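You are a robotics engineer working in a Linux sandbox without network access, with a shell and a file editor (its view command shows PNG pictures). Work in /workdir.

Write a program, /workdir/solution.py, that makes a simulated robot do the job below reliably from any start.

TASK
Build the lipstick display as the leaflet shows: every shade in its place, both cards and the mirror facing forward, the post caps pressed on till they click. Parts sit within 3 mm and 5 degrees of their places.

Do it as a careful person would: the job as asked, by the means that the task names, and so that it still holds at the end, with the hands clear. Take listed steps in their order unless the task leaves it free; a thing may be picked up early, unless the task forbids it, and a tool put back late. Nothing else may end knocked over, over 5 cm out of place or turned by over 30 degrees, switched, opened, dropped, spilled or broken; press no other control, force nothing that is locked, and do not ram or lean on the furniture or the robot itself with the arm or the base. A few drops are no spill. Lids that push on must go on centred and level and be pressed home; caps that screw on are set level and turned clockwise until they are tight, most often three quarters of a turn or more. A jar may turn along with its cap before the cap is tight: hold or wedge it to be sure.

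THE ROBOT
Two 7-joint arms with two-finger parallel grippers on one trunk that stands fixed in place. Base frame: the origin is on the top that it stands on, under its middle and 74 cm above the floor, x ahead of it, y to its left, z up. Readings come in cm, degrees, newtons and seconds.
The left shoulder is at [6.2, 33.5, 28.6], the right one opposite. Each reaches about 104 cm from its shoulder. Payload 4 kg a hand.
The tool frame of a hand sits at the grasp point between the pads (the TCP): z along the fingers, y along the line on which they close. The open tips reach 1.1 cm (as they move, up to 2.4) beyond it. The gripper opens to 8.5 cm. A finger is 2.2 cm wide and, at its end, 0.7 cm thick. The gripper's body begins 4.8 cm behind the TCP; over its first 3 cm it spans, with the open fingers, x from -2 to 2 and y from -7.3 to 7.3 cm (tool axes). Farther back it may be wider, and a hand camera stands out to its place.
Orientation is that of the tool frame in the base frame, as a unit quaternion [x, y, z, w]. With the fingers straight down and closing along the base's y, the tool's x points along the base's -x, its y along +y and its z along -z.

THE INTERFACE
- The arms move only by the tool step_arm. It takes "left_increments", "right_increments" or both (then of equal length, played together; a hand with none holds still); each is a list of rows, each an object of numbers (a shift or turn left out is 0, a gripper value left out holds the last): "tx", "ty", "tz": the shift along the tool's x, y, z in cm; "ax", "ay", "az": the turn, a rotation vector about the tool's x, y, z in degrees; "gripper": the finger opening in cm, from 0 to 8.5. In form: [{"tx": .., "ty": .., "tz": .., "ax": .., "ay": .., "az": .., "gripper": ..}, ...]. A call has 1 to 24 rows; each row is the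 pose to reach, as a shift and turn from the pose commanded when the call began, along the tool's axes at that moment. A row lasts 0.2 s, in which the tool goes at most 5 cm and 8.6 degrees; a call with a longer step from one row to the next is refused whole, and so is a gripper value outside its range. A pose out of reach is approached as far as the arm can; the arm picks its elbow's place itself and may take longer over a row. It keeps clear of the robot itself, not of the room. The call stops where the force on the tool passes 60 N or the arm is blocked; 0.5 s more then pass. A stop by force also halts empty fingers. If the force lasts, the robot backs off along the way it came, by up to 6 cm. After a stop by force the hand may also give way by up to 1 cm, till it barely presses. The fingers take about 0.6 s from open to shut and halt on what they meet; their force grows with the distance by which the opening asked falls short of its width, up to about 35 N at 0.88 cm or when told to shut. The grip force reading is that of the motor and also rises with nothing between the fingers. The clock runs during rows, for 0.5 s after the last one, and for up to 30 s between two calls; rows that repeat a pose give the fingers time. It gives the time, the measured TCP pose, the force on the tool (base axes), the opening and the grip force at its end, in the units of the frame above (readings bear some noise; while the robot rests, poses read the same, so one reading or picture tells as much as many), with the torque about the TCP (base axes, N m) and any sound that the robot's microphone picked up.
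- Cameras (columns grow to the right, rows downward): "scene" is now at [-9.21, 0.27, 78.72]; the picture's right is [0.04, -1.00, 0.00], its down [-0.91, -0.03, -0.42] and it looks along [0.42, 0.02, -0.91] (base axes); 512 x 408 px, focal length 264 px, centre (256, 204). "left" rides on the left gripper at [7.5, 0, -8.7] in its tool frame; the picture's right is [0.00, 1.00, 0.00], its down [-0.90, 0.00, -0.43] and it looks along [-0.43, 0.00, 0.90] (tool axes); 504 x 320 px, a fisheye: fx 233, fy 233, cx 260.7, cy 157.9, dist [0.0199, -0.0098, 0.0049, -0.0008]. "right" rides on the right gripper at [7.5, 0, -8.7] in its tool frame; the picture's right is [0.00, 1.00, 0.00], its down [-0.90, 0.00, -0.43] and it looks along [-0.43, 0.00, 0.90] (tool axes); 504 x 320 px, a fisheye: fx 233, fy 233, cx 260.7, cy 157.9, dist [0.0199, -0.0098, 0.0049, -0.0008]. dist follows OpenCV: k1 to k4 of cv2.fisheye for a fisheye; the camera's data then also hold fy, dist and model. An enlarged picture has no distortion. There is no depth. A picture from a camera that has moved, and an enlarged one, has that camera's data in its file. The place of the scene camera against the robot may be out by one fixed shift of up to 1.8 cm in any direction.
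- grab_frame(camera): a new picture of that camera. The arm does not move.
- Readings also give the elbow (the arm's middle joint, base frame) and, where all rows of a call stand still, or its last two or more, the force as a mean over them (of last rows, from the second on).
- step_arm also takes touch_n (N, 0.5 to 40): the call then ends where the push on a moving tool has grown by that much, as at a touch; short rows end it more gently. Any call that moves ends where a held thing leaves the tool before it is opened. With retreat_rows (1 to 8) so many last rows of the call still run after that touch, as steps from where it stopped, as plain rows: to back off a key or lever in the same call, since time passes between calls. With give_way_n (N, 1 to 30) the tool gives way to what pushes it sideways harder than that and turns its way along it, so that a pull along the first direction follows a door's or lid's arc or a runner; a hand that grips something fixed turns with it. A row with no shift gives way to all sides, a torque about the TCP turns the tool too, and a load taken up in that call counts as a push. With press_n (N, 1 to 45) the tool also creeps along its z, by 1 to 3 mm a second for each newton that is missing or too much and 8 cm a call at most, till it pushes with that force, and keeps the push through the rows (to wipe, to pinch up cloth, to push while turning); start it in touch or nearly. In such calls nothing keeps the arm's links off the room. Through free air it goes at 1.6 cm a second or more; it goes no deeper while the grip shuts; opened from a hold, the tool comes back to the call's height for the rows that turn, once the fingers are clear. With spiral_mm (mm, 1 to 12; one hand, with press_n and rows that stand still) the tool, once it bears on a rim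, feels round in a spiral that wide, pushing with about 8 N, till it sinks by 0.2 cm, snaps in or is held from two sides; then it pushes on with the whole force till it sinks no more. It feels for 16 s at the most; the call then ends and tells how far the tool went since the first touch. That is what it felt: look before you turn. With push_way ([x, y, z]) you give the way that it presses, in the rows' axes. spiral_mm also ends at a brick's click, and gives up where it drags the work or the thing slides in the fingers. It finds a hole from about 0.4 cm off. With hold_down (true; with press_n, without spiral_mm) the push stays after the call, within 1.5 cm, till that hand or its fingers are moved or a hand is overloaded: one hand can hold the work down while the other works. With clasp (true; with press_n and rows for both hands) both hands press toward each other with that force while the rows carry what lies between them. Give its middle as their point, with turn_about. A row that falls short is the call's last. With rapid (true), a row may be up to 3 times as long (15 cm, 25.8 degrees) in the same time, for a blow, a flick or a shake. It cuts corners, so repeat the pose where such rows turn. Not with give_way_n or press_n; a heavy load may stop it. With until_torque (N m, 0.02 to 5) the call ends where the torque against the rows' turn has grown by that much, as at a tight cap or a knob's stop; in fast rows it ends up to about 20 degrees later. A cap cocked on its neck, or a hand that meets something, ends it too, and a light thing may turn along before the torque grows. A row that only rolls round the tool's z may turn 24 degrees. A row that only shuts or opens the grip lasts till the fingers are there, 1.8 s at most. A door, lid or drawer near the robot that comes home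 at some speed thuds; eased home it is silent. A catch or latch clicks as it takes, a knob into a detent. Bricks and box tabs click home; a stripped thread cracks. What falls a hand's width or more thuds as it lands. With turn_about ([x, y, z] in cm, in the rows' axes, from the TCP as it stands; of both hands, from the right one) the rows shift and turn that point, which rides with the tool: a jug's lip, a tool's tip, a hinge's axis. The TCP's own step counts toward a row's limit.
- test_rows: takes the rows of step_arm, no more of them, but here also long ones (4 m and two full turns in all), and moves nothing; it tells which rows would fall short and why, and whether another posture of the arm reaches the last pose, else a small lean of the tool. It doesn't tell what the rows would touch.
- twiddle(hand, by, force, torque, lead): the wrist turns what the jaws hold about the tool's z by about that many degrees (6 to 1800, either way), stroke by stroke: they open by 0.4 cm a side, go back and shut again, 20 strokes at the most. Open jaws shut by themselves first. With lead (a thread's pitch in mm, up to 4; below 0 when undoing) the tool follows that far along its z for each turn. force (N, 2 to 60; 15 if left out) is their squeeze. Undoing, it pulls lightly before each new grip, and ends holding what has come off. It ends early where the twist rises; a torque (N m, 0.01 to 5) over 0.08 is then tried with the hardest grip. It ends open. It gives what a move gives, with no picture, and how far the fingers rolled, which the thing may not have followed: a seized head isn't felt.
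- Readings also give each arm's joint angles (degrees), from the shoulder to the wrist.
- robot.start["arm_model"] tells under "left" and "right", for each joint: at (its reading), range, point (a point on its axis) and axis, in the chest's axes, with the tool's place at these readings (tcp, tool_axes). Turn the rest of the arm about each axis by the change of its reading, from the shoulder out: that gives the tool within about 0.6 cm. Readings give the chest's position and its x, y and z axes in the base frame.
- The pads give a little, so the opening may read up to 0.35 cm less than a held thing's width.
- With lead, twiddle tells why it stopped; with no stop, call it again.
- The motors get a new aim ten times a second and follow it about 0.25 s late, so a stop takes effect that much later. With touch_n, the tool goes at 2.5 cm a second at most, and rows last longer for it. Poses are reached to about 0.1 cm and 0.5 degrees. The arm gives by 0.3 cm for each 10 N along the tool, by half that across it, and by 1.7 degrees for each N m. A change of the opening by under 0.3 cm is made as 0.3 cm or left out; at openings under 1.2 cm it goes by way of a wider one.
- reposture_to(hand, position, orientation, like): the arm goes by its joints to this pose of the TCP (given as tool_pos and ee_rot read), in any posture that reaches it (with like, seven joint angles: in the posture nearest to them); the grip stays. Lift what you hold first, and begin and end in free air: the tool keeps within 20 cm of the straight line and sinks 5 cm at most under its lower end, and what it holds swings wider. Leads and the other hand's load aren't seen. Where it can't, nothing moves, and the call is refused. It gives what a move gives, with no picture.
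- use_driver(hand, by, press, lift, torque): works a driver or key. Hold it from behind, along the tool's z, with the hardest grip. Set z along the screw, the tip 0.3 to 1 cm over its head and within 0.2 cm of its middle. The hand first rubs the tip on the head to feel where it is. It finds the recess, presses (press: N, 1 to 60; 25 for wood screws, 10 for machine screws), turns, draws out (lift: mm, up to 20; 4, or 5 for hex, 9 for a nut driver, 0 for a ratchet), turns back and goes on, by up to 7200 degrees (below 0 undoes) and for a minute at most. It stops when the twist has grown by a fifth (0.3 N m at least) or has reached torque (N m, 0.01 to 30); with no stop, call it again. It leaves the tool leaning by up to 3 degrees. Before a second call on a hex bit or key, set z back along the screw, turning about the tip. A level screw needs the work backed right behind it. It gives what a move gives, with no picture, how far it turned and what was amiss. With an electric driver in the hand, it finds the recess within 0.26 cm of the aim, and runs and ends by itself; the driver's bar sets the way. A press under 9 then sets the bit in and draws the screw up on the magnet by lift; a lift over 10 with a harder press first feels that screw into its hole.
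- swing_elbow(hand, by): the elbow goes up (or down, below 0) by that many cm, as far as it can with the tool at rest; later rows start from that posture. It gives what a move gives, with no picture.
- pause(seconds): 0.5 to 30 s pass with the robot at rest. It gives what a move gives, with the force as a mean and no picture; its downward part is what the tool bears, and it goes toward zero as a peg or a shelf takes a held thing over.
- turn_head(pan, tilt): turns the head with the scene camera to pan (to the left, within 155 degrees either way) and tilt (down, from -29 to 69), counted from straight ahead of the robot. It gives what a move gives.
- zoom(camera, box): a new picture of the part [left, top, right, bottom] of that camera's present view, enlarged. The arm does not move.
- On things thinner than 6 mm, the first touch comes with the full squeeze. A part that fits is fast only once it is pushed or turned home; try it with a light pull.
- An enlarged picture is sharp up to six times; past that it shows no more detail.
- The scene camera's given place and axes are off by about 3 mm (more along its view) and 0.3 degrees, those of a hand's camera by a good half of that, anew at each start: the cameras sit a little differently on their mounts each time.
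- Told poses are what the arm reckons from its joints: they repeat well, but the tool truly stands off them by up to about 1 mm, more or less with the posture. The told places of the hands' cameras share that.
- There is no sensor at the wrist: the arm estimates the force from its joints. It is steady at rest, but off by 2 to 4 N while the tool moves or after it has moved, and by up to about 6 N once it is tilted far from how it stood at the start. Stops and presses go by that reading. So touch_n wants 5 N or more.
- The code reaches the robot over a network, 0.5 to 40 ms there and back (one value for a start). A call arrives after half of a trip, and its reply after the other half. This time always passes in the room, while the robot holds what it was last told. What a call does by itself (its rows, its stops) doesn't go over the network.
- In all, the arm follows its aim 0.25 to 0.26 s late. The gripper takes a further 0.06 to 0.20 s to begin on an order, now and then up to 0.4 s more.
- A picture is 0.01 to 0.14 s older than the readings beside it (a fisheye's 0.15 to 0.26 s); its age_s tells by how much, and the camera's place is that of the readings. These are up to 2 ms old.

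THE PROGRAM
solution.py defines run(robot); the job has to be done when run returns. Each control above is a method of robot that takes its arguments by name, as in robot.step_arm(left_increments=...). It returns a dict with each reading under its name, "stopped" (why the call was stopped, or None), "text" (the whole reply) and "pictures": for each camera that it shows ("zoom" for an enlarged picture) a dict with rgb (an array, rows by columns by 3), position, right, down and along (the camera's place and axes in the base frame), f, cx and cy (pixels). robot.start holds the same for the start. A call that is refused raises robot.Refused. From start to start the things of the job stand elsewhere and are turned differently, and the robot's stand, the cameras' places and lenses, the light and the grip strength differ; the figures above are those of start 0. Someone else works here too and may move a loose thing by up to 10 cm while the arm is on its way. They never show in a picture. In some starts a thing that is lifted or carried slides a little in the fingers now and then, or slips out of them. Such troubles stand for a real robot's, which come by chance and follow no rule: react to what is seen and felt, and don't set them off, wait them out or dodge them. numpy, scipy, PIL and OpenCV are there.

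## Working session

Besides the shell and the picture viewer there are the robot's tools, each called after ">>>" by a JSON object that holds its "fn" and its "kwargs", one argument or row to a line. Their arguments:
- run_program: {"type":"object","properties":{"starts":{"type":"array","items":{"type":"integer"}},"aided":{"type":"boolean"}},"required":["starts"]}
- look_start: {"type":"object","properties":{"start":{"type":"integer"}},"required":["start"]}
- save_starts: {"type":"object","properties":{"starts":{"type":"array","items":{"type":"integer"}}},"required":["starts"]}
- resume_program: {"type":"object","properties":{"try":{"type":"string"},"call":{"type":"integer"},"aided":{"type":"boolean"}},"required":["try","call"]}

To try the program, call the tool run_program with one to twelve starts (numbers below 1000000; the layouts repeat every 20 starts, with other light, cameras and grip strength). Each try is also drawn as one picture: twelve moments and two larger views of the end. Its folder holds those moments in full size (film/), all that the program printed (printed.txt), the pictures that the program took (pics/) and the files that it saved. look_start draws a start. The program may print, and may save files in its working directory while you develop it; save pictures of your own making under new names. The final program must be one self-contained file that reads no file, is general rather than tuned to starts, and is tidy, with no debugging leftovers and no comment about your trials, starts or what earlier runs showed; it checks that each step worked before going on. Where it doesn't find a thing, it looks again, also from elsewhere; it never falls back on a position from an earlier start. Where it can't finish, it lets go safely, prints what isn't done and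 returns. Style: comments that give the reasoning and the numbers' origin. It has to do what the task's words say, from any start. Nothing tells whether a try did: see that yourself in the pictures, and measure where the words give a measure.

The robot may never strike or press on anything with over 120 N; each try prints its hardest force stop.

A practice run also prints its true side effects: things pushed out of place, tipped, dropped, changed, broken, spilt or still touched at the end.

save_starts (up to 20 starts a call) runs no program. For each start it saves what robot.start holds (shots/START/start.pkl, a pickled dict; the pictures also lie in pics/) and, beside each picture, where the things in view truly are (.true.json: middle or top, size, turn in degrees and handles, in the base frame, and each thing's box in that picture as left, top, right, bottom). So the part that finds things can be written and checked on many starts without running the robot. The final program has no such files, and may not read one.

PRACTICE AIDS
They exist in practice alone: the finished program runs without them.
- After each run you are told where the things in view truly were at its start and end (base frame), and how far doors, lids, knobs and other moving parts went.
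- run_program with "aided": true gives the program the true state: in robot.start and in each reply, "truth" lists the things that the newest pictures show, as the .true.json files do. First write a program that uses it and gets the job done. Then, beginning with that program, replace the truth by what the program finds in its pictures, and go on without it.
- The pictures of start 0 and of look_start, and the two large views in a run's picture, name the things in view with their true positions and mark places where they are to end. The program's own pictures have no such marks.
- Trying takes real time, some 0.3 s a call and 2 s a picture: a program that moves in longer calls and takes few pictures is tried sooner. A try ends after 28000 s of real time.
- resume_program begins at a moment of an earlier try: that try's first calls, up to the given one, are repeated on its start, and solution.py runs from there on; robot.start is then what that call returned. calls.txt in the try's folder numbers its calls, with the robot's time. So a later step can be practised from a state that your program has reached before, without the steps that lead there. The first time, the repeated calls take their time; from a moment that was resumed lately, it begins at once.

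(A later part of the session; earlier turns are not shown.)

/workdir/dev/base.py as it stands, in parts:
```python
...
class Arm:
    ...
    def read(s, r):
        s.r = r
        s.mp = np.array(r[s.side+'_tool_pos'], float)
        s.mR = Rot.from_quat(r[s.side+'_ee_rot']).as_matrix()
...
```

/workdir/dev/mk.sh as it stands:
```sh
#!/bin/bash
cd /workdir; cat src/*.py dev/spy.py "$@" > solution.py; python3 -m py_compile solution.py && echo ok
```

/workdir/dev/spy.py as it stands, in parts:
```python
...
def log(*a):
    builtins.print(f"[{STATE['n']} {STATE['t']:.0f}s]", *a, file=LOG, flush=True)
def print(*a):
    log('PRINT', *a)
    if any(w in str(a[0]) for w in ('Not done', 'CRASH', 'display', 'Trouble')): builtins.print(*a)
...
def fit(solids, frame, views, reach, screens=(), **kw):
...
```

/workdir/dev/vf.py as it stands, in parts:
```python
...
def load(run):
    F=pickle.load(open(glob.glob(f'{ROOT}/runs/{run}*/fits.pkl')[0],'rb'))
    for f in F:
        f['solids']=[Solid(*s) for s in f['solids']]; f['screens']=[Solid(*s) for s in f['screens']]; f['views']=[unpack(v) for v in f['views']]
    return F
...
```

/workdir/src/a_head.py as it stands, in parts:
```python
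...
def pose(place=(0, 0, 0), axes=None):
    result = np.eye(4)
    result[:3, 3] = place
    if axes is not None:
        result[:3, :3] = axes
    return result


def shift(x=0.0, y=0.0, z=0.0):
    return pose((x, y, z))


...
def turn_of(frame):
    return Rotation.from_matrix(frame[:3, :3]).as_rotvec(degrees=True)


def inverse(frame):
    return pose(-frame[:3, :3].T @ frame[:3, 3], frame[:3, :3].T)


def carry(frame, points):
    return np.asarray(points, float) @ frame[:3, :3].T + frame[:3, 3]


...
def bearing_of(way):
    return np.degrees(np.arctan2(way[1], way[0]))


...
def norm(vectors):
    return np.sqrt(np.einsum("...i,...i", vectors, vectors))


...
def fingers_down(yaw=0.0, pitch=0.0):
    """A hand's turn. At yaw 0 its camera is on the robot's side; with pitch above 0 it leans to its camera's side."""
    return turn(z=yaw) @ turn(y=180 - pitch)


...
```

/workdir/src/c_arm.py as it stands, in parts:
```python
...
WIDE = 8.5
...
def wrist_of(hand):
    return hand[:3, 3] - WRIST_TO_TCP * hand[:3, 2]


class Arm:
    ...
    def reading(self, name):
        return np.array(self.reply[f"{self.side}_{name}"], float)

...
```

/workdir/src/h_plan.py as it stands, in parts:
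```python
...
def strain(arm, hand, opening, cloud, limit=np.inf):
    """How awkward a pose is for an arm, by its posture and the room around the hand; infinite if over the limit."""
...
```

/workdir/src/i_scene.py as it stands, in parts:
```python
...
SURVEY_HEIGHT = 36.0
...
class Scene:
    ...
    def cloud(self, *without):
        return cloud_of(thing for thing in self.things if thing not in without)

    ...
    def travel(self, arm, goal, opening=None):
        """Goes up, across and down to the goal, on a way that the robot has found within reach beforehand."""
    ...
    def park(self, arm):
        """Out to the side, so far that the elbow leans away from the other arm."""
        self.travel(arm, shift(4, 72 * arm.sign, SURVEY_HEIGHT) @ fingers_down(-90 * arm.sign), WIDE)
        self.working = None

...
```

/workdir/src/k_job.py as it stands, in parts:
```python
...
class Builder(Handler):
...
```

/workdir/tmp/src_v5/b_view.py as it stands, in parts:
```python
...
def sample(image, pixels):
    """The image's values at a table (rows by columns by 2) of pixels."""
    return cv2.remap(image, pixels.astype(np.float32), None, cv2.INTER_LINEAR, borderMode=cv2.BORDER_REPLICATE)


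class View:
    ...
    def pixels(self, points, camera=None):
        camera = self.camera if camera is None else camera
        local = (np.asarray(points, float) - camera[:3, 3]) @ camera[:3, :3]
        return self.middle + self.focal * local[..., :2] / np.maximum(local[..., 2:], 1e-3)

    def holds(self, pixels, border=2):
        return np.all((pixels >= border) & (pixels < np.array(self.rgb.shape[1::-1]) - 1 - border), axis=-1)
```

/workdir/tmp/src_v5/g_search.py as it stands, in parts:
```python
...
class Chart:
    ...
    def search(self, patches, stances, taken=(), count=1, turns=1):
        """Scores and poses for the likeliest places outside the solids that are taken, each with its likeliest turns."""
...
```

```bash
cd /workdir && grep -n -E "PRINT Trouble|PLAN| test |FIND|stopped|cpu" runs/023_start20/log.txt | grep -v TOUCH | cut -c1-250 | head -60
```

```text
19:[266 246s] PLAN post [42.16 39.88  0.5 ] yaw -0.1 tilt 0.0 -> left pick yaw 90 to [39. 10.  1.] 0 put yaw 90 lean 0 cost 1.9
39:[305 313s] PLAN post [42.15 33.88  0.5 ] yaw -0.1 tilt 0.0 -> left pick yaw -90 to [ 39. -13.   1.] 0 put yaw 90 lean 0 cost 2.1
40:[305 313s] PLAN post [42.15 33.88  0.5 ] yaw -0.1 tilt 0.0 -> left pick yaw -90 to [ 39. -13.   1.] 0 put yaw 90 lean 10 cost 2.7
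41:[305 313s] PLAN post [42.15 33.88  0.5 ] yaw -0.1 tilt 0.0 -> left pick yaw -90 to [ 39. -13.   1.] 0 put yaw 90 lean 10 cost 2.8
42:[305 313s] PLAN post [42.15 33.88  0.5 ] yaw -0.1 tilt 0.0 -> left pick yaw -90 to [ 39. -13.   1.] 0 put yaw 90 lean 20 cost 3.6
62:[346 367s] PLAN header card [46.44 31.38  0.5 ] yaw -0.1 tilt 0.0 -> left pick yaw -90 to [39. -1. 10.] 0 put yaw -90 lean 0 cost 2.4
305:[710 811s] PRINT Trouble: the header card does not go in.
508:[1035 1211s] PRINT Trouble: the header card does not rest where it was let go.
515:[1067 1240s] FIND header card none [([15.8, 0.5, 0.2], 90)]
516:[1067 1240s] PRINT Trouble: the header card is nowhere to be seen.
523:[1098 1266s] FIND header card none [([15.8, 0.5, 0.2], 90)]
524:[1098 1266s] PRINT Trouble: the header card is nowhere to be seen.
531:[1129 1295s] FIND header card none [([15.8, 0.5, 0.2], 90)]
532:[1129 1295s] PRINT Trouble: the header card is nowhere to be seen.
539:[1160 1323s] FIND header card none [([15.8, 0.5, 0.2], 90)]
540:[1160 1323s] PRINT Trouble: the header card is nowhere to be seen.
547:[1191 1349s] FIND header card none [([15.8, 0.5, 0.2], 90)]
548:[1191 1349s] PRINT Trouble: the header card is nowhere to be seen.
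549:[1191 1349s] PLAN gloss riser [26.41 32.9   0.  ] yaw 28.1 tilt 0.0 -> left pick yaw 118 to [34. -1.  2.] 9 put yaw 90 lean 20 cost 2.6
565:[1227 1394s] PLAN pink gloss [ 37.   -38.84   0.  ] yaw -8.4 tilt 0.0 -> right pick yaw 172 to [34.  5.  3.] 0 put yaw 180 lean 0 cost 1.6
566:[1228 1394s]  test left hand would fall short: row 19, 20, 21, 22, 23, 24 (row 19: joint 1 at its end (1 is at the shoulder); short by 1.8 cm and 3.0 degrees; another posture of the arm reaches the last pose)
567:[1229 1394s]  test left hand would fall short: row 18, 19, 20, 21, 22, 23, 24 (row 18: joint 1 at its end (1 is at the shoulder); short by 1.6 cm and 3.0 degrees; another posture of the arm reaches the last pose)
568:[1230 1394s]  test left hand would fall short: row 19, 20, 21, 22, 23, 24 (row 19: joint 1 at its end (1 is at the shoulder); short by 2.0 cm and 4.0 degrees; another posture of the arm reaches the last pose)
569:[1231 1394s]  test left hand would fall short: row 16, 17, 18, 19, 20, 21, 22, 23, 24 (row 16: joint 1 at its end (1 is at the shoulder); short by 3.0 cm and 5.0 degrees; another posture of the arm reaches the last pose)
570:[1232 1394s]  test left hand would fall short: row 16, 17, 18, 19, 20, 21, 22, 23, 24 (row 16: joint 1 at its end (1 is at the shoulder); short by 3.6 cm and 7.0 degrees; another posture of the arm reaches the last pose)
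571:[1233 1394s]  test left hand would fall short: row 17, 18, 19, 20, 21, 22, 23, 24 (row 17: joint 1 at its end (1 is at the shoulder); short by 2.9 cm and 6.0 degrees; another posture of the arm reaches the last pose)
572:[1234 1394s]  test left hand would fall short: row 16, 17, 18, 19, 20, 21, 22, 23, 24 (row 16: joint 1 at its end (1 is at the shoulder); short by 0.7 cm and 1.0 degrees; another posture of the arm reaches the last pose)
573:[1235 1394s]  test left hand would fall short: row 17, 18, 19, 20, 21, 22, 23, 24 (row 17: joint 1 at its end (1 is at the shoulder); short by 1.6 cm and 3.0 degrees; another posture of the arm reaches the last pose)
574:[1235 1394s] PRINT Trouble: the left arm finds no free way.
575:[1236 1397s] PLAN orange gloss [ 41.89 -37.26   0.  ] yaw 10.4 tilt 0.0 -> right pick yaw -170 to [34.  1.  3.] 0 put yaw 180 lean 0 cost 1.7
576:[1237 1397s]  test left hand would fall short: row 19, 20, 21, 22, 23, 24 (row 19: joint 1 at its end (1 is at the shoulder); short by 1.6 cm and 3.0 degrees; another posture of the arm reaches the last pose)
577:[1238 1397s]  test left hand would fall short: row 18, 19, 20, 21, 22, 23, 24 (row 18: joint 1 at its end (1 is at the shoulder); short by 1.4 cm and 2.0 degrees; another posture of the arm reaches the last pose)
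578:[1239 1397s]  test left hand would fall short: row 19, 20, 21, 22, 23, 24 (row 19: joint 1 at its end (1 is at the shoulder); short by 2.0 cm and 4.0 degrees; another posture of the arm reaches the last pose)
579:[1240 1397s]  test left hand would fall short: row 16, 17, 18, 19, 20, 21, 22, 23, 24 (row 16: joint 1 at its end (1 is at the shoulder); short by 3.1 cm and 5.0 degrees; another posture of the arm reaches the last pose)
580:[1241 1397s]  test left hand would fall short: row 16, 17, 18, 19, 20, 21, 22, 23, 24 (row 16: joint 1 at its end (1 is at the shoulder); short by 3.6 cm and 7.0 degrees; another posture of the arm reaches the last pose)
581:[1242 1397s]  test left hand would fall short: row 17, 18, 19, 20, 21, 22, 23, 24 (row 17: joint 1 at its end (1 is at the shoulder); short by 2.8 cm and 6.0 degrees; another posture of the arm reaches the last pose)
582:[1243 1397s]  test left hand would fall short: row 17, 18, 19, 20, 21, 22, 23, 24 (row 17: joint 1 at its end (1 is at the shoulder); short by 2.9 cm and 6.0 degrees; another posture of the arm reaches the last pose)
583:[1244 1397s]  test left hand would fall short: row 17, 18, 19, 20, 21, 22, 23, 24 (row 17: joint 1 at its end (1 is at the shoulder); short by 1.3 cm and 3.0 degrees; another posture of the arm reaches the last pose)
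584:[1244 1397s] PRINT Trouble: the left arm finds no free way.
585:[1244 1397s] PLAN red gloss [ 36.75 -23.83   0.  ] yaw 30.1 tilt 0.0 -> right pick yaw -150 to [34. -3.  3.] 0 put yaw 180 lean 0 cost 1.5
586:[1245 1397s]  test left hand would fall short: row 19, 20, 21, 22, 23, 24 (row 19: joint 1 at its end (1 is at the shoulder); short by 1.6 cm and 3.0 degrees; another posture of the arm reaches the last pose)
587:[1246 1397s]  test left hand would fall short: row 18, 19, 20, 21, 22, 23, 24 (row 18: joint 1 at its end (1 is at the shoulder); short by 1.4 cm and 2.0 degrees; another posture of the arm reaches the last pose)
588:[1247 1397s]  test left hand would fall short: row 19, 20, 21, 22, 23, 24 (row 19: joint 1 at its end (1 is at the shoulder); short by 2.0 cm and 4.0 degrees; another posture of the arm reaches the last pose)
589:[1248 1397s]  test left hand would fall short: row 16, 17, 18, 19, 20, 21, 22, 23, 24 (row 16: joint 1 at its end (1 is at the shoulder); short by 3.1 cm and 5.0 degrees; another posture of the arm reaches the last pose)
590:[1249 1397s]  test left hand would fall short: row 16, 17, 18, 19, 20, 21, 22, 23, 24 (row 16: joint 1 at its end (1 is at the shoulder); short by 3.6 cm and 7.0 degrees; another posture of the arm reaches the last pose)
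591:[1250 1397s]  test left hand would fall short: row 17, 18, 19, 20, 21, 22, 23, 24 (row 17: joint 1 at its end (1 is at the shoulder); short by 2.8 cm and 6.0 degrees; another posture of the arm reaches the last pose)
592:[1251 1397s]  test left hand would fall short: row 17, 18, 19, 20, 21, 22, 23, 24 (row 17: joint 1 at its end (1 is at the shoulder); short by 2.9 cm and 6.0 degrees; another posture of the arm reaches the last pose)
593:[1252 1397s]  test left hand would fall short: row 17, 18, 19, 20, 21, 22, 23, 24 (row 17: joint 1 at its end (1 is at the shoulder); short by 1.3 cm and 3.0 degrees; another posture of the arm reaches the last pose)
594:[1252 1397s] PRINT Trouble: the left arm finds no free way.
595:[1252 1397s] PLAN purple gloss [ 34.85 -31.87   0.  ] yaw 19.1 tilt 0.0 -> right pick yaw -161 to [34. -7.  3.] 0 put yaw 180 lean 0 cost 1.4
596:[1253 1397s]  test left hand would fall short: row 19, 20, 21, 22, 23, 24 (row 19: joint 1 at its end (1 is at the shoulder); short by 1.6 cm and 3.0 degrees; another posture of the arm reaches the last pose)
597:[1254 1397s]  test left hand would fall short: row 18, 19, 20, 21, 22, 23, 24 (row 18: joint 1 at its end (1 is at the shoulder); short by 1.4 cm and 2.0 degrees; another posture of the arm reaches the last pose)
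598:[1255 1397s]  test left hand would fall short: row 19, 20, 21, 22, 23, 24 (row 19: joint 1 at its end (1 is at the shoulder); short by 2.0 cm and 4.0 degrees; another posture of the arm reaches the last pose)
599:[1256 1397s]  test left hand would fall short: row 16, 17, 18, 19, 20, 21, 22, 23, 24 (row 16: joint 1 at its end (1 is at the shoulder); short by 3.1 cm and 5.0 degrees; another posture of the arm reaches the last pose)
600:[1257 1397s]  test left hand would fall short: row 16, 17, 18, 19, 20, 21, 22, 23, 24 (row 16: joint 1 at its end (1 is at the shoulder); short by 3.6 cm and 7.0 degrees; another posture of the arm reaches the last pose)
601:[1258 1397s]  test left hand would fall short: row 17, 18, 19, 20, 21, 22, 23, 24 (row 17: joint 1 at its end (1 is at the shoulder); short by 2.8 cm and 6.0 degrees; another posture of the arm reaches the last pose)
602:[1259 1397s]  test left hand would fall short: row 17, 18, 19, 20, 21, 22, 23, 24 (row 17: joint 1 at its end (1 is at the shoulder); short by 2.9 cm and 6.0 degrees; another posture of the arm reaches the last pose)
603:[1260 1397s]  test left hand would fall short: row 17, 18, 19, 20, 21, 22, 23, 24 (row 17: joint 1 at its end (1 is at the shoulder); short by 1.3 cm and 3.0 degrees; another posture of the arm reaches the last pose)
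604:[1260 1397s] PRINT Trouble: the left arm finds no free way.
605:[1260 1397s] PLAN pink gloss [ 37.   -38.84   0.  ] yaw -8.4 tilt 0.0 -> right pick yaw 172 to [34.  5.  3.] 0 put yaw 180 lean 0 cost 1.6
```

```bash
cd /workdir && ls runs/023_start20 | head -20; ls runs/023_start20/pics | wc -l; ls runs/023_start20/pics | head -5; sed -n '368,390p' runs/023_start20/calls.txt | cut -c1-200; cat dev/vf.py; sed -n '495,516p' runs/023_start20/log.txt | cut -c1-220
```

```text
calls.txt
film
film.png
fits.pkl
id0.pkl
id1.pkl
id2.pkl
id3.pkl
id4.pkl
id5.pkl
id6.pkl
id7.pkl
id8.pkl
id9.pkl
log.txt
pics
printed.txt
solution.py
664
000_left.json
000_left.png
000_right.json
000_right.png
000_scene.json
368 398.3 s step_arm
369 399.1 s swing_elbow
370 400.8 s step_arm
371 401.8 s pause
372 401.8 s zoom
373 402.5 s step_arm
374 408.2 s step_arm
375 409.2 s pause
376 410.1 s step_arm
377 410.8 s step_arm
378 411.8 s pause
379 411.9 s zoom
380 411.9 s zoom
381 412.7 s step_arm
382 413.4 s step_arm
383 415.9 s step_arm
384 421.3 s step_arm
385 423.8 s step_arm
386 424.8 s pause
387 424.8 s zoom
388 427.1 s step_arm
389 428.1 s pause
390 428.1 s zoom
# view fits:  python vf.py run_dir cols scale i j k ...
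from sv import *
def load(run):
    F=pickle.load(open(glob.glob(f'{ROOT}/runs/{run}*/fits.pkl')[0],'rb'))
    for f in F:
        f['solids']=[Solid(*s) for s in f['solids']]; f['screens']=[Solid(*s) for s in f['screens']]; f['views']=[unpack(v) for v in f['views']]
    return F
def show(f,i,size=420,k=0,frame=None,plain=False):
    v=f['views'][k]; s=size/max(v.rgb.shape[:2])
    im=draw(v,f['solids'],f['result'] if frame is None else frame,s,screens=f['screens']) if not plain else cv2.resize(u8(255*(v.rgb/255)**.75),None,fx=s,fy=s,interpolation=cv2.INTER_CUBIC)
    cv2.putText(im,f"{i} {f['who']} {f['name']} {f['q']:.2f}",(3,12),0,.42,(255,255,0),1,cv2.LINE_AA); return im
if __name__=='__main__':
    F=load(sys.argv[1]); ids=sys.argv[4:]
    save(tile([show(F[int(i.rstrip('p'))],i,int(sys.argv[3]),plain=i.endswith('p')) for i in ids],int(sys.argv[2])),'a.png')
[1006 1166s] PRINT header card foot at [0.04 0.01 1.53] 1.54
[1009 1173s]  step l 24 {'touch_n': 8} pos [45.68 33.76  5.  ] F [-1.8  0.6 -0.2] w 0.28 24.6 | stopped in row 21 (left hand): TOUCH 
[1010 1174s] PRINT header card levelled at [0.07 0.04 0.01]
[1014 1177s]  fit#168 regard/lower header card d [0. 0. 0.] [-0.    0.   -0.06] q 0.57 TRUE gap [-0.13  0.65  0.02] tilt 1 yaw -90.0
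[1014 1177s]  REGARD header card foot moved [ 0.05 -0.    0.01] [ 0.13 -0.04 -0.  ] TRUE gap [-0.13  0.65  0.02] tilt 1 yaw -90.0
[1017 1181s]  step l 10 {'touch_n': 6} pos [46.12 34.02  5.01] F [ 0.3 -0.9 -0.7] w 0.28 24.8 | stopped in row 10 (left hand): TOUCH 
[1019 1182s]  fit#169 regard/sink header card d [ 0. -0.  0.] [0.   0.   0.07] q 0.57 TRUE gap [-0.06  0.58  0.06] tilt 1 yaw -90.0
[1019 1182s]  REGARD header card foot moved [-0.02  0.01 -0.02] [0.08 0.04 0.12] TRUE gap [-0.06  0.58  0.06] tilt 1 yaw -90.0
[1019 1182s] PRINT header card foot at [-0.    0.06  1.75] 1.77
[1029 1203s]  fit#170 regard/set_down header card d [0. 0. 0.] [ 0.   0.  -0.1] q 0.56 TRUE gap [-0.1   0.57  0.11] tilt 1 yaw -90.0
[1029 1203s]  REGARD header card foot moved [-0.01  0.02  0.03] [ 0.09 -0.04 -0.07] TRUE gap [-0.1   0.57  0.11] tilt 1 yaw -90.0
[1031 1207s]  step l 24 {'touch_n': 6} pos [11.83  2.31  2.69] F [-0.2 -0.8  0.2] w 0.28 24.9 | stopped in row 14 (left hand): TOUCH 
[1035 1211s]  fit#171 let_go header card d [0.08 0.03 0.  ] [ 0.    0.   -0.25] q 0.34 TRUE gap [ 3.72  0.47 -3.3 ] tilt 90 yaw -90.0
[1035 1211s] PRINT Trouble: the header card does not rest where it was let go.
[1067 1240s]  fit#172 check_neighbours red lipstick d [ 0.03 -0.04  0.  ] [0. 0. 0.] q 0.8 TRUE gap [-0.1   0.04 -0.05] tilt 0 yaw -90.0
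[1067 1240s]  fit#173 check_neighbours pink lipstick d [ 0.03 -0.02  0.  ] [0. 0. 0.] q 0.75 TRUE gap [-0.15  0.02 -0.05] tilt 0 yaw 119.0
[1067 1240s]  fit#174 check_neighbours beige lipstick d [-0.   -0.06  0.  ] [0. 0. 0.] q 0.77 TRUE gap [-0.11  0.09 -0.05] tilt 0 yaw -122.0
[1067 1240s]  fit#175 check_neighbours post cap d [ 0.19 -0.05  0.  ] [0. 0. 0.] q 0.66 
[1067 1240s]  fit#176 <genexpr> header card d [ 0.19 -0.39  0.  ] [0.  0.  0.6] q 0.18 TRUE gap [ 3.61  0.89 -3.3 ] tilt 90 yaw -90.0
[1067 1240s] IDENT#0 header card 3 [12.19 -0.39  0.  ] yaw 0.5 tilt 0.0 -> False
[1067 1240s] FIND header card none [([15.8, 0.5, 0.2], 90)]
[1067 1240s] PRINT Trouble: the header card is nowhere to be seen.
```

```bash
cd /workdir/dev && rm -f ../tmp/a.png; python3 vf.py 023_start20 3 520 47p 48p 49p 50p 49 46p
```

```text
(no output)
```

View /workdir/tmp/a.png

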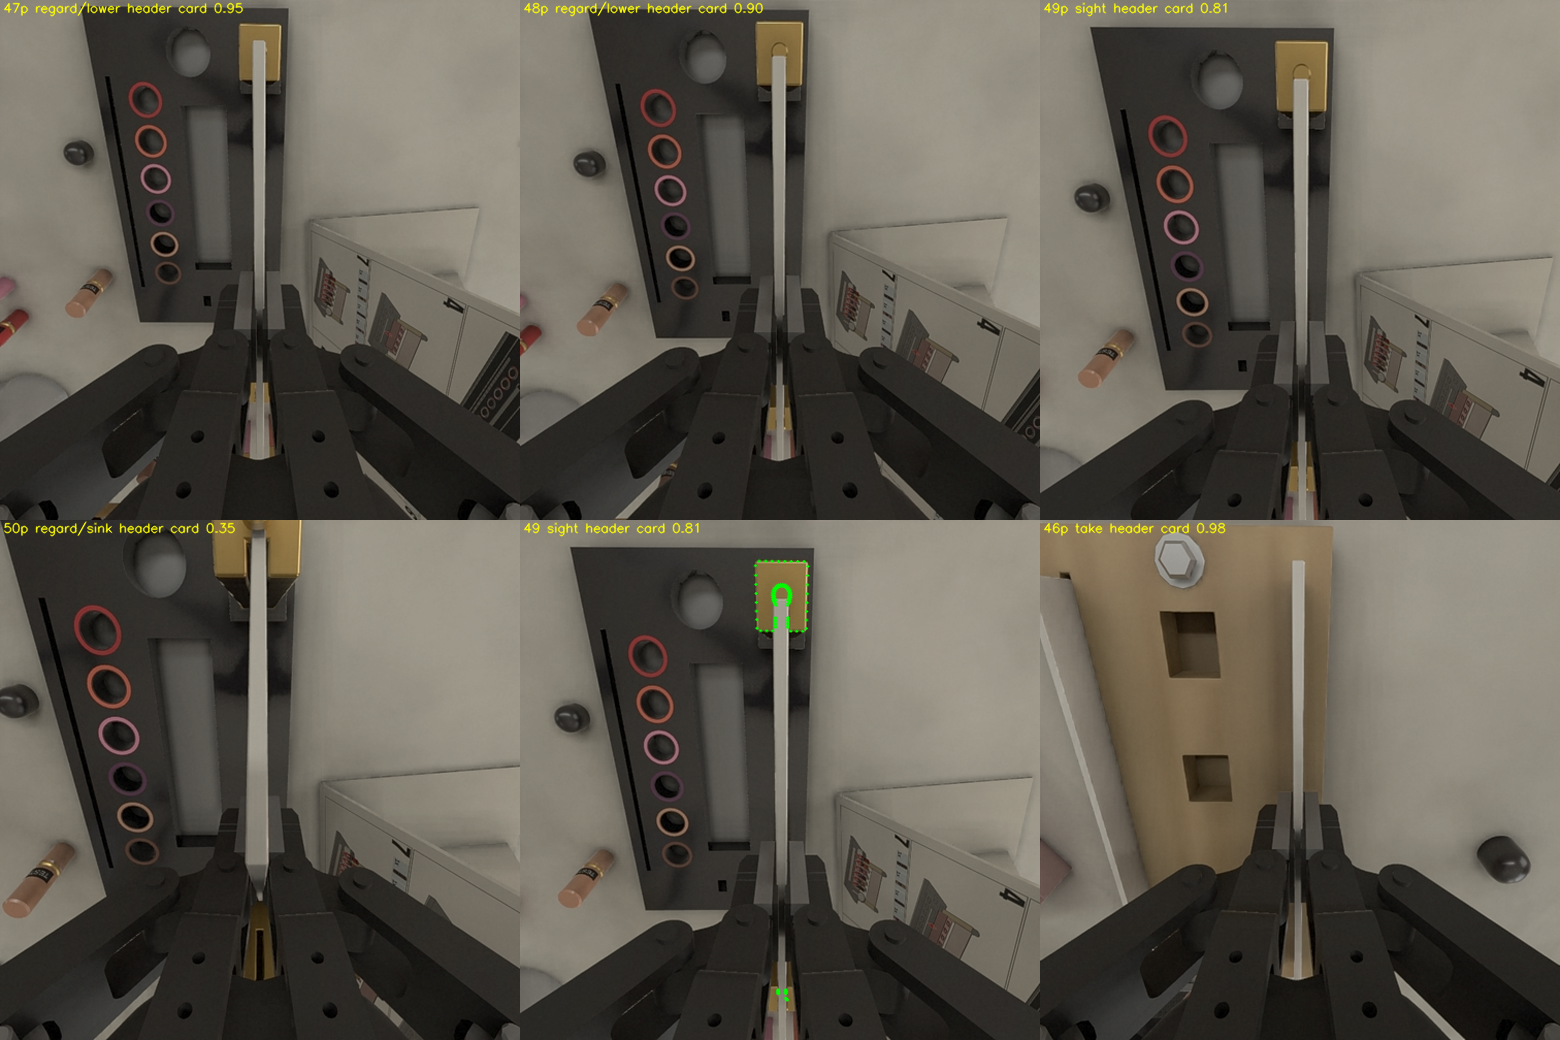

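```bash
cd /workdir/dev && cat > card1.py <<'E'
from vf import *
for run in sys.argv[1:]:
    F=load(run)
    for i,f in enumerate(F):
        if f['who'].startswith('regard') and ('card' in f['name'] or 'strip' in f['name']) and (i<52 or 'start20' not in run or i>166):
            v=f['views'][0]
            P,q=fit(f['solids'],f['result'],[v],(0,0.05,0,0.2,10,0.2),f['screens'])
            d=inverse(f['result'])@P
            # profile along the top edge
            s=f['solids'][0]; T=f['result']@s.frame; side=np.sign(carry(inverse(T),v.eye)[1])
            st=np.arange(-2,2,0.02); pts=np.c_[0*st,side*(s.half[1]+st),0*st+s.half[2]]
            pr=sample(v.smooth,v.pixels(carry(T,pts))[None])[0]; sl=norm(pr[4:]-pr[:-4]); inside=v.holds(v.pixels(carry(T,pts)))[2:-2]
            k=np.argmax(sl>0.6); k+=np.argmax(sl[k:k+8])
            print(run,i,f['who'],f['name'],'swing',turn_of(d)[1].round(1),'q',round(f['q'],2),round(q,2),'end',st[k+2].round(2),sl[k].round(2),'noise',sl[:max(k-12,1)].max().round(2),'holds to',st[2:-2][inside].max().round(1),f['gap'][9:])
E
python3 card1.py 023_start20 023_start24 023_start33 023_start35 022_start0 022_start26 022_start28; grep -h "strip levelled" ../runs/02[123]*/log.txt ../runs/017*/log.txt | cut -c1-100
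```

```text
023_start20 47 regard/lower header card swing -0.3 q 0.95 0.98 end 0.0 4.54 noise 0.1 holds to 0.7 [-0.01  0.11 -0.02] tilt 0 yaw -90.0
023_start20 48 regard/lower header card swing 0.1 q 0.9 0.9 end -0.2 4.3 noise 0.1 holds to 0.7 [-0.08  0.22 -0.72] tilt 5 yaw -90.0
023_start20 50 regard/sink header card swing 0.6 q 0.35 0.38 end 0.46 4.17 noise 0.27 holds to 0.7 [-0.    1.2  -1.56] tilt 42 yaw -90.0
023_start20 51 regard/sink header card swing 2.7 q 0.29 0.31 end 0.46 4.54 noise 0.32 holds to 0.7 [-0.09  1.24 -1.49] tilt 42 yaw -90.0
023_start20 167 regard/sink header card swing 0.6 q 0.56 0.58 end -1.96 0.15 noise 0.15 holds to 0.2 [-0.13  0.54  0.08] tilt 2 yaw -90.0
023_start20 168 regard/lower header card swing 0.4 q 0.57 0.57 end -1.96 0.13 noise 0.13 holds to 0.2 [-0.13  0.65  0.02] tilt 1 yaw -90.0
023_start20 169 regard/sink header card swing 0.9 q 0.57 0.59 end -1.96 0.18 noise 0.18 holds to 0.2 [-0.06  0.58  0.06] tilt 1 yaw -90.0
023_start20 170 regard/set_down header card swing -1.2 q 0.56 0.58 end -1.96 0.12 noise 0.12 holds to 0.2 [-0.1   0.57  0.11] tilt 1 yaw -90.0
023_start20 226 regard/lower shade strip swing -4.6 q 0.63 0.92 end -0.06 6.86 noise 0.11 holds to 0.7 [-0.11  0.26  0.01] tilt 0 yaw -90.0
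023_start20 227 regard/lower shade strip swing -4.6 q 0.63 0.91 end -0.06 6.96 noise 0.12 holds to 0.7 [-0.08  0.23 -0.  ] tilt 0 yaw -90.0
023_start20 229 regard/sink shade strip swing -4.5 q 0.59 0.83 end -0.06 6.67 noise 0.1 holds to 0.7 [-0.09  0.21  0.  ] tilt 0 yaw -90.0
023_start24 49 regard/lower header card swing -0.4 q 0.91 0.9 end 0.0 4.47 noise 0.21 holds to 0.7 [-0.02 -0.07  0.02] tilt 0 yaw -90.0
023_start24 50 regard/lower header card swing -0.4 q 0.91 0.93 end 0.0 4.68 noise 0.32 holds to 0.7 [-0.   -0.14 -0.01] tilt 0 yaw -90.0
023_start24 52 regard/sink header card swing 8.6 q 0.87 0.72 end -0.26 0.8 noise 0.44 holds to 0.7 [-0.07 -0.1  -0.01] tilt 0 yaw -90.0
023_start24 176 regard/lower shade strip swing -3.8 q 0.72 0.95 end -0.06 9.42 noise 0.26 holds to 0.7 [ 0.01 -0.14  0.06] tilt 0 yaw -90.0
023_start24 177 regard/lower shade strip swing -4.1 q 0.75 0.97 end -0.06 9.83 noise 0.21 holds to 0.7 [-0.04 -0.11 -0.04] tilt 0 yaw -90.0
023_start24 179 regard/sink shade strip swing -4.1 q 0.66 0.97 end -0.06 9.45 noise 0.21 holds to 0.7 [-0.05 -0.12 -0.04] tilt 0 yaw -90.0
023_start33 55 regard/lower header card swing -0.4 q 0.93 0.93 end 0.0 4.65 noise 0.07 holds to 0.7 [ 0.06 -0.03 -0.06] tilt 0 yaw -90.0
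023_start33 56 regard/lower header card swing -0.0 q 0.94 0.94 end 0.0 5.0 noise 0.07 holds to 0.7 [ 0.13 -0.05  0.  ] tilt 0 yaw -90.0
023_start33 58 regard/sink header card swing 1.6 q 0.96 0.97 end -0.42 1.14 noise 0.26 holds to 0.7 [ 0.13 -0.04 -0.03] tilt 0 yaw -90.0
023_start33 175 regard/lower shade strip swing 5.2 q 0.84 0.94 end 0.02 10.29 noise 0.09 holds to 0.7 [ 0.14 -0.06 -0.04] tilt 1 yaw -90.0
023_start33 176 regard/lower shade strip swing 4.8 q 0.87 0.95 end 0.02 10.18 noise 0.08 holds to 0.7 [ 0.06 -0.01  0.03] tilt 0 yaw -90.0
023_start33 178 regard/sink shade strip swing 2.4 q 0.93 0.95 end 0.02 9.51 noise 0.08 holds to 0.7 [ 0.12 -0.06 -0.02] tilt 0 yaw -90.0
023_start35 51 regard/lower header card swing -0.3 q 0.91 0.93 end 0.0 4.22 noise 0.12 holds to 0.7 [-0.08 -0.08  0.  ] tilt 0 yaw -90.0
023_start35 52 regard/lower header card swing -0.5 q 0.91 0.93 end 0.0 4.09 noise 0.18 holds to 0.7 [-0.07 -0.1   0.01] tilt 0 yaw -90.0
023_start35 54 regard/sink header card swing 12.4 q 0.84 0.78 end -0.42 1.22 noise 0.23 holds to 0.7 [-0.09 -0.11  0.02] tilt 0 yaw -90.0
023_start35 171 regard/lower shade strip swing 0.7 q 0.95 0.99 end 0.02 9.29 noise 0.24 holds to 0.7 [-0.1  -0.01 -0.01] tilt 0 yaw -90.0
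023_start35 172 regard/lower shade strip swing 0.6 q 0.96 0.98 end 0.02 8.65 noise 0.23 holds to 0.7 [-0.08 -0.04  0.03] tilt 0 yaw -90.0
023_start35 174 regard/sink shade strip swing 0.4 q 0.95 0.98 end 0.0 8.7 noise 0.25 holds to 0.7 [-0.06 -0.02  0.  ] tilt 0 yaw -90.0
022_start0 54 regard/lower header card swing -1.0 q 0.89 0.98 end 0.02 6.83 noise 0.15 holds to 0.7 [ 0.06  0.04 -0.01] tilt 0 yaw -90.0
022_start0 55 regard/lower header card swing -1.0 q 0.94 0.96 end 0.02 4.93 noise 0.16 holds to 0.7 [0.01 0.07 0.01] tilt 0 yaw -90.0
022_start0 57 regard/sink header card swing 1.8 q 0.96 0.98 end -0.28 0.94 noise 0.31 holds to 0.7 [ 0.09  0.03 -0.  ] tilt 0 yaw -90.0
022_start0 174 regard/lower shade strip swing 5.4 q 0.86 0.84 end 0.02 7.68 noise 0.11 holds to 0.7 [0.13 0.05 0.02] tilt 0 yaw -90.0
022_start0 175 regard/lower shade strip swing 5.4 q 0.87 0.84 end 0.02 7.82 noise 0.11 holds to 0.7 [0.18 0.07 0.01] tilt 0 yaw -90.0
022_start0 177 regard/sink shade strip swing 1.5 q 0.85 0.89 end 0.02 6.93 noise 0.14 holds to 0.7 [0.15 0.07 0.01] tilt 0 yaw -90.0
022_start26 47 regard/lower header card swing 0.0 q 0.88 0.88 end 0.12 9.89 noise 0.32 holds to 0.6 [-0.05 -0.15 -0.01] tilt 0 yaw -90.0
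022_start26 48 regard/lower header card swing -0.0 q 0.76 0.8 end 0.12 11.55 noise 0.29 holds to 0.6 [-0.07 -0.1  -0.03] tilt 0 yaw -90.0
022_start26 50 regard/sink header card swing 5.9 q 0.94 0.76 end -0.48 1.17 noise 0.42 holds to 0.6 [-0.11 -0.2  -0.05] tilt 0 yaw -90.0
022_start26 175 regard/lower shade strip swing 1.4 q 0.93 0.94 end 0.0 6.91 noise 0.27 holds to 0.7 [-0.14 -0.07 -0.04] tilt 0 yaw -90.0
022_start26 176 regard/lower shade strip swing 4.4 q 0.92 0.89 end 0.0 6.81 noise 0.33 holds to 0.7 [-0.12 -0.03  0.02] tilt 1 yaw -90.0
022_start26 178 regard/sink shade strip swing 1.9 q 0.82 0.83 end 0.0 7.12 noise 0.28 holds to 0.7 [-0.14 -0.07 -0.  ] tilt 1 yaw -90.0
022_start28 49 regard/lower header card swing -1.1 q 0.9 0.92 end 0.0 4.65 noise 0.09 holds to 0.7 [-0.    0.01  0.01] tilt 0 yaw -90.0
022_start28 50 regard/lower header card swing -0.0 q 0.91 0.93 end 0.0 4.89 noise 0.13 holds to 0.7 [ 0.08  0.07 -0.09] tilt 0 yaw -90.0
022_start28 52 regard/sink header card swing 8.7 q 0.94 0.55 end -0.4 0.97 noise 0.3 holds to 0.7 [ 0.09  0.01 -0.06] tilt 0 yaw -90.0
022_start28 174 regard/lower shade strip swing 1.2 q 0.91 0.95 end 0.02 7.18 noise 0.1 holds to 0.7 [0.1  0.04 0.03] tilt 0 yaw -90.0
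022_start28 175 regard/lower shade strip swing 1.2 q 0.9 0.94 end 0.02 7.03 noise 0.1 holds to 0.7 [ 0.12 -0.01 -0.  ] tilt 0 yaw -90.0
022_start28 177 regard/sink shade strip swing 1.3 q 0.86 0.88 end 0.02 6.99 noise 0.13 holds to 0.7 [ 0.1   0.02 -0.01] tilt 0 yaw -90.0
[790 975s] PRINT shade strip levelled at [ 0.   -0.05  0.01]
[869 1075s] PRINT shade strip levelled at [ 0.01 -0.02 -0.05]
[750 840s] PRINT shade strip levelled at [ 0.01  0.06 -0.01]
[780 1005s] PRINT shade strip levelled at [-0.06 -0.05 -0.03]
[766 916s] PRINT shade strip levelled at [ 0.03  0.03 -0.02]
[786 891s] PRINT shade strip levelled at [-0.03  0.03  0.01]
[829 969s] PRINT shade strip levelled at [-0.    0.04  0.  ]
[842 946s] PRINT shade strip levelled at [ 0.09 -0.01 -0.01]
[889 1109s] PRINT shade strip levelled at [-0.03  0.04 -0.02]
[1459 1498s] PRINT shade strip levelled at [ 0.05 -0.   -0.01]
[865 1046s] PRINT shade strip levelled at [ 0.02  0.02 -0.03]
[792 904s] PRINT shade strip levelled at [-0.04 -0.01  0.01]
[809 948s] PRINT shade strip levelled at [-0.03  0.04 -0.02]
[1180 1149s] PRINT shade strip levelled at [ 0.06 -0.03  0.01]
[808 860s] PRINT shade strip levelled at [ 0.   -0.06  0.01]
[779 850s] PRINT shade strip levelled at [ 0.04 -0.08  0.05]
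[929 1066s] PRINT shade strip levelled at [0.01 0.04 0.1 ]
[850 942s] PRINT shade strip levelled at [-0.02 -0.09  0.01]
```

```bash
cd /workdir && python3 - <<'E'
import pickle
s=pickle.load(open('shots/0/start.pkl','rb'))
m=s['arm_model']['left']
for k in ('at','range','axis'): print(k,m[k])
print(s['arm_model']['right']['axis'], s['arm_model']['right']['range'])
print(s['text'][-900:])
E
cat > dev/exp_post.py <<'E'

def _run(robot):
    b = Builder(robot); rng = np.random.default_rng(int(abs(robot.start['pictures']['scene']['position'][0]) * 1000))
    b.things = [b.body]
    for arm in b.arms: b.move(arm, [shift(z=SURVEY_HEIGHT + 6 - arm.pose[2, 3]) @ arm.pose])
    b.park(b.arms[1])
    def jl(arm, what):
        j = arm.reading('joint angles'); w = wrist_of(arm.pose) - arm.shoulder
        log(what, arm.side, 'bearing', round(bearing_of(w)), 'rho', round(norm(w[:2])), j.round())
    def move(self, arm, way, **o):
        _mv(self, arm, way, **o)
        if len(way) > 2: jl(arm, f'  after {len(way)}')
    _mv = Scene.move; Scene.move = move
    for arm in b.arms:
        for i in range(45):
            hand = shift(rng.uniform(-5, 40), arm.sign * rng.uniform(-10, 60), rng.uniform(36, 42)) @ fingers_down(rng.uniform(0, 360))
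            if strain(arm, hand, WIDE, b.cloud()) > 8: continue
            try: b.travel(arm, hand, WIDE); jl(arm, 'AT')
            except Trouble as t: log('TROUBLE', t)
E
dev/mk.sh dev/exp_post.py
```

```text
at [25.76, 28.76, -16.41, 80.82, 8.18, 71.56, 137.23]
range [[-175.0, 175.0], [-126.0, 126.0], [-175.0, 175.0], [2.0, 145.0], [-175.0, 175.0], [-117.0, 117.0], [-175.0, 175.0]]
axis [[0.0, 0.0, -1.0], [0.4346, 0.9006, 0.0], [0.4334, -0.2091, 0.8766], [0.64, 0.7562, -0.136], [0.6955, -0.6454, -0.3159], [0.68, 0.7332, -0.001], [-0.0003, -0.001, -1.0]]
[[0.0, 0.0, 1.0], [0.8556, 0.5176, 0.0], [-0.1981, 0.3276, -0.9238], [0.8664, 0.4992, -0.0088], [-0.481, 0.8393, 0.2534], [0.8676, 0.4973, -0.0002], [0.0004, -0.0003, 1.0]] [[-175.0, 175.0], [-126.0, 126.0], [-175.0, 175.0], [2.0, 145.0], [-175.0, 175.0], [-117.0, 117.0], [-175.0, 175.0]]
time: 0.0
left_tool_pos: [45.76, 3.95, 24.77]
left_ee_rot: [0.001, 1.0, -0.001, 0.0]
left_ft_force: [0.0, 0.0, 0.0]
left_ft_torque: [0.0, 0.0, 0.0]
left_grip_width: 8.51
left_gripper_force: 0.0
left_joint angles: [25.8, 28.8, -16.4, 80.8, 8.2, 71.6, 137.2]
left_elbow: [24.28, 24.8, 65.61]
right_tool_pos: [29.55, -73.12, 28.52]
right_ee_rot: [0.0, 1.0, 0.0, 0.0]
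right_ft_force: [0.0, 0.0, 0.0]
right_ft_torque: [0.0, 0.0, 0.0]
right_grip_width: 8.51
right_gripper_force: 0.1
right_joint angles: [-58.8, 22.5, 1.3, 82.2, -0.5, 75.3, -119.8]
right_elbow: [13.9, -47.12, 67.41]
chest position: [-0.0, -0.01, 28.57]
chest axes: [[1.0, -0.0002, 0.0], [0.0002, 1.0, 0.0], [0.0, 0.0, 1.0]]
head pan, tilt: [2.2, 65.3]
ok
```

>>> {"fn": "run_program", "kwargs": {
  "starts": [20,24],
  "aided": true
}}

```text
start 20: the program ran to its end; ended at 501 s after 349 calls; force stops 0; side effects: none; picture: runs/024_start20/film.png
truly, at the start (base frame, cm): grooved post middle [42.0, 40.0, 8.9], turned -90.0 degrees; grooved post middle [42.0, 34.0, 8.9], turned -90.0 degrees; header card middle [46.3, 31.5, 4.0], turned -90.0 degrees; shade strip middle [37.7, 31.5, 2.4], turned -90.0 degrees; round mirror middle [42.0, 24.5, 6.6], turned -90.0 degrees; gloss riser middle [26.3, 33.0, 2.2], turned -62.0 degrees; wand pot middle [20.1, 47.5, 3.4], turned -1.0 degrees; red tester lipstick middle [8.1, -17.9, 3.6], turned -90.0 degrees; orange tester lipstick middle [23.0, -48.4, 3.6], turned -11.0 degrees; pink tester lipstick middle [7.7, -13.1, 3.6], turned 119.0 degrees; purple tester lipstick middle [27.7, -35.3, 3.6], turned 53.0 degrees; beige tester lipstick middle [20.1, -11.9, 3.6], turned -122.0 degrees; brown tester lipstick middle [22.9, -41.2, 3.6], turned -136.0 degrees; pink tester gloss middle [36.9, -38.8, 3.9], turned -94.0 degrees; orange tester gloss middle [41.7, -37.3, 3.9], turned -79.0 degrees; red tester gloss middle [36.6, -23.8, 3.9], turned -63.0 degrees
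truly, at the end (base frame, cm): grooved post middle [42.0, 40.0, 8.9], turned -90.0 degrees; grooved post middle [42.0, 34.0, 8.9], turned -90.0 degrees; header card middle [46.3, 31.5, 4.0], turned -90.0 degrees; shade strip middle [37.7, 31.5, 2.4], turned -90.0 degrees; round mirror middle [42.0, 24.5, 6.6], turned -90.0 degrees; gloss riser middle [26.3, 33.0, 2.2], turned -62.0 degrees; wand pot middle [20.1, 47.5, 3.4], turned -1.0 degrees; red tester lipstick middle [8.1, -17.9, 3.6], turned -90.0 degrees; orange tester lipstick middle [23.0, -48.4, 3.6], turned -11.0 degrees; pink tester lipstick middle [7.7, -13.1, 3.6], turned 119.0 degrees; purple tester lipstick middle [27.7, -35.3, 3.6], turned 53.0 degrees; beige tester lipstick middle [20.1, -11.9, 3.6], turned -122.0 degrees; brown tester lipstick middle [22.9, -41.2, 3.6], turned -136.0 degrees; pink tester gloss middle [36.9, -38.8, 3.9], turned -94.0 degrees; orange tester gloss middle [41.7, -37.3, 3.9], turned -79.0 degrees; red tester gloss middle [36.6, -23.8, 3.9], turned -63.0 degrees

start 24: the program ran to its end; ended at 538 s after 386 calls; force stops 0; side effects: none; picture: runs/024_start24/film.png
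truly, at the start (base frame, cm): grooved post middle [32.0, 35.0, 8.9], turned -90.0 degrees; grooved post middle [32.0, 29.0, 8.9], turned -90.0 degrees; header card middle [36.3, 26.5, 4.0], turned -90.0 degrees; shade strip middle [27.7, 26.5, 2.4], turned -90.0 degrees; round mirror middle [32.0, 19.5, 6.6], turned -90.0 degrees; gloss riser middle [46.7, 13.2, 2.2], turned -72.0 degrees; wand pot middle [8.2, 20.6, 3.4], turned -81.0 degrees; red tester lipstick middle [23.4, -36.1, 3.6], turned -171.0 degrees; orange tester lipstick middle [23.0, -31.7, 3.6], turned -81.0 degrees; pink tester lipstick middle [11.0, -26.0, 3.6], turned 108.0 degrees; purple tester lipstick middle [26.2, -40.5, 3.6], turned 18.0 degrees; beige tester lipstick middle [-3.5, -28.3, 3.6], turned 69.0 degrees; brown tester lipstick middle [21.6, -56.5, 3.6], turned 26.0 degrees; pink tester gloss middle [18.0, -36.8, 3.9], turned -76.0 degrees; orange tester gloss middle [28.8, -48.3, 3.9], turned -121.0 degrees; red tester gloss middle [27.9, -27.7, 3.9], turned -115.0 degrees
truly, at the end (base frame, cm): grooved post middle [32.0, 35.0, 8.9], turned -90.0 degrees; grooved post middle [32.0, 29.0, 8.9], turned -90.0 degrees; header card middle [36.3, 26.5, 4.0], turned -90.0 degrees; shade strip middle [27.7, 26.5, 2.4], turned -90.0 degrees; round mirror middle [32.0, 19.5, 6.6], turned -90.0 degrees; gloss riser middle [46.7, 13.2, 2.2], turned -72.0 degrees; wand pot middle [8.2, 20.6, 3.4], turned -81.0 degrees; red tester lipstick middle [23.4, -36.1, 3.6], turned -171.0 degrees; orange tester lipstick middle [23.0, -31.7, 3.6], turned -81.0 degrees; pink tester lipstick middle [11.0, -26.0, 3.6], turned 108.0 degrees; purple tester lipstick middle [26.2, -40.5, 3.6], turned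 18.0 degrees; beige tester lipstick middle [-3.5, -28.3, 3.6], turned 69.0 degrees; brown tester lipstick middle [21.6, -56.5, 3.6], turned 26.0 degrees; pink tester gloss middle [18.0, -36.8, 3.9], turned -76.0 degrees; orange tester gloss middle [28.8, -48.3, 3.9], turned -121.0 degrees; red tester gloss middle [27.9, -27.7, 3.9], turned -115.0 degrees
```

```bash
cd /workdir && for s in 20 24; do python3 - runs/024_start$s/log.txt <<'E'
import sys,re
L=open(sys.argv[1]).read().split('\n'); n=0
for l in L:
    m=re.search(r'\[\s*(-?\d+)\.\s+(-?\d+)\.\s+(-?\d+)\.',l)
    if ' AT ' in l: n+=1
    if 'TROUBLE' in l or m and abs(int(m.group(3)))>35: print(re.sub(r'\s+',' ',l)[:110])
print(n,'arrivals')
E
done | head -70
```

```text
[64 92s] after 12 left bearing 44 rho 24 [ 31. -23. 48. 102. 17. 93. -61.]
[67 96s] AT left bearing 44 rho 24 [ 14. -17. 41. 102. 10. 91. -49.]
[74 108s] TROUBLE test_rows was refused: -402.3451998879012 is not a number from -400 to 400
[84 125s] after 19 left bearing 20 rho 25 [ 50. -18. 48. 98. 13. 94. 42.]
[109 157s] after 29 left bearing -69 rho 25 [ -43. -41. -50. 100. -31. 106. -102.]
[112 162s] AT left bearing -68 rho 25 [ 14. -12. -41. 101. -8. 88. -149.]
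[115 166s] after 12 left bearing 15 rho 30 [ 70. -14. 68. 92. 13. 94. -6.]
[118 169s] AT left bearing 15 rho 30 [ 64. -11. 66. 92. 10. 93. -2.]
[127 182s] after 12 left bearing 2 rho 20 [ 79. -31. 40. 105. 20. 99. -81.]
[133 191s] after 10 left bearing 88 rho 25 [ 14. -37. 52. 102. 29. 101. -41.]
[145 209s] after 19 left bearing -30 rho 21 [-30. -19. -36. 98. -11. 97. -66.]
[158 227s] after 30 left bearing -88 rho 39 [ 42. 22. -72. 75. 22. 97. 41.]
[161 230s] AT left bearing -88 rho 39 [ 52. 15. -49. 75. 11. 94. 52.]
[171 248s] after 18 left bearing -96 rho 21 [ 42. -18. -36. 107. -10. 88. -99.]
[178 261s] after 35 left bearing 93 rho 39 [-46. 15. 62. 86. -13. 86. 18.]
[185 272s] after 28 right bearing 57 rho 28 [ 11. -5. -40. 95. -4. 89. 12.]
[188 274s] AT right bearing 56 rho 28 [ 11. -5. -40. 94. -3. 89. 12.]
[204 297s] after 16 right bearing 85 rho 34 [ 37. 9. -56. 87. 7. 88. -8.]
[207 300s] AT right bearing 85 rho 34 [ 36. 9. -56. 87. 7. 88. -8.]
[256 371s] after 7 right bearing 99 rho 37 [ 62. 12. -46. 82. 9. 90. -86.]
[259 374s] AT right bearing 98 rho 37 [ 61. 12. -46. 84. 8. 87. -86.]
[280 399s] after 20 right bearing 112 rho 24 [ 37. -20. -49. 102. -15. 92. 41.]
[283 402s] AT right bearing 112 rho 24 [ 63. -13. -36. 102. -8. 89. 28.]
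[287 411s] after 24 right bearing -125 rho 19 [-15. -47. 36. 110. 28. 110. 52.]
[294 423s] after 27 right bearing 95 rho 26 [ 10. -19. -59. 102. -16. 88. 125.]
[297 428s] AT right bearing 95 rho 26 [ 31. -10. -50. 102. -8. 85. 112.]
[300 432s] after 12 right bearing 101 rho 43 [ 64. 26. -63. 70. 24. 97. 144.]
[303 435s] AT right bearing 101 rho 43 [ 76. 20. -38. 70. 12. 94. 154.]
[313 453s] after 13 right bearing -25 rho 18 [ 57. -35. 37. 112. 20. 97. -21.]
52 arrivals
[82 112s] after 20 left bearing 50 rho 32 [ 5. 0. 56. 93. -0. 87. -160.]
[85 116s] AT left bearing 50 rho 32 [ 5. 0. 56. 93. -0. 87. -160.]
[102 142s] after 29 left bearing -105 rho 21 [ 41. -21. -38. 106. -13. 91. 134.]
[122 171s] after 6 left bearing 27 rho 25 [ 28. -15. 40. 95. 9. 96. 132.]
[136 195s] after 35 left bearing -80 rho 34 [ 41. 6. -44. 86. 4. 90. 71.]
[139 198s] AT left bearing -80 rho 34 [ 41. 6. -44. 86. 4. 90. 71.]
[172 234s] after 12 left bearing -80 rho 30 [ 27. -0. -52. 90. -0. 90. -22.]
[175 238s] AT left bearing -80 rho 30 [ 27. -0. -52. 90. -0. 91. -22.]
[186 257s] after 35 left bearing -48 rho 38 [ 8. 16. -53. 85. 12. 86. 26.]
[189 261s] AT left bearing -48 rho 38 [ 18. 13. -38. 85. 8. 86. 31.]
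[192 266s] after 19 left bearing -106 rho 26 [ 40. -11. -51. 94. -8. 92. -144.]
[195 268s] AT left bearing -106 rho 26 [ 41. -11. -51. 94. -8. 92. -144.]
[198 274s] after 22 left bearing 73 rho 24 [-14. -17. 42. 99. 11. 93. -71.]
[204 281s] after 6 left bearing 93 rho 39 [-58. 12. 44. 86. -8. 85. 12.]
[225 314s] after 29 right bearing 94 rho 35 [ 47. 10. -58. 80. 9. 95. 94.]
[228 317s] AT right bearing 94 rho 35 [ 47. 11. -58. 79. 9. 95. 94.]
[231 321s] after 15 right bearing 87 rho 25 [ 32. -10. -42. 84. -7. 103. 15.]
[234 324s] AT right bearing 87 rho 25 [ 32. -10. -42. 96. -7. 92. 15.]
[245 346s] after 35 right bearing -82 rho 20 [ 7. -35. 40. 106. 22. 101. 90.]
[251 358s] after 21 right bearing 74 rho 29 [-33. -31. -64. 98. -28. 96. -85.]
[254 362s] AT right bearing 74 rho 29 [ -10. -9. -71. 98. -9. 85. -115.]
[270 381s] after 25 right bearing 72 rho 36 [ 22. 13. -63. 84. 11. 91. 8.]
[273 384s] AT right bearing 72 rho 35 [ 39. 8. -39. 84. 5. 90. 14.]
[289 407s] after 39 right bearing 83 rho 37 [ 54. 11. -36. 84. 6. 87. 123.]
[292 410s] AT right bearing 83 rho 37 [ 54. 10. -36. 84. 6. 87. 123.]
[329 470s] after 14 right bearing 78 rho 28 [ 0. -10. -63. 95. -8. 89. 70.]
[332 474s] AT right bearing 78 rho 28 [ 28. -5. -44. 95. -4. 89. 62.]
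[341 486s] after 15 right bearing 41 rho 30 [ -14. -2. -52. 93. -2. 88. -119.]
[344 488s] AT right bearing 42 rho 30 [ -14. -2. -52. 93. -2. 88. -118.]
[347 493s] after 14 right bearing -46 rho 30 [ 21. -8. 60. 100. 6. 84. 58.]
[350 495s] AT right bearing -46 rho 30 [ 21. -8. 60. 100. 6. 84. 58.]
58 arrivals
```

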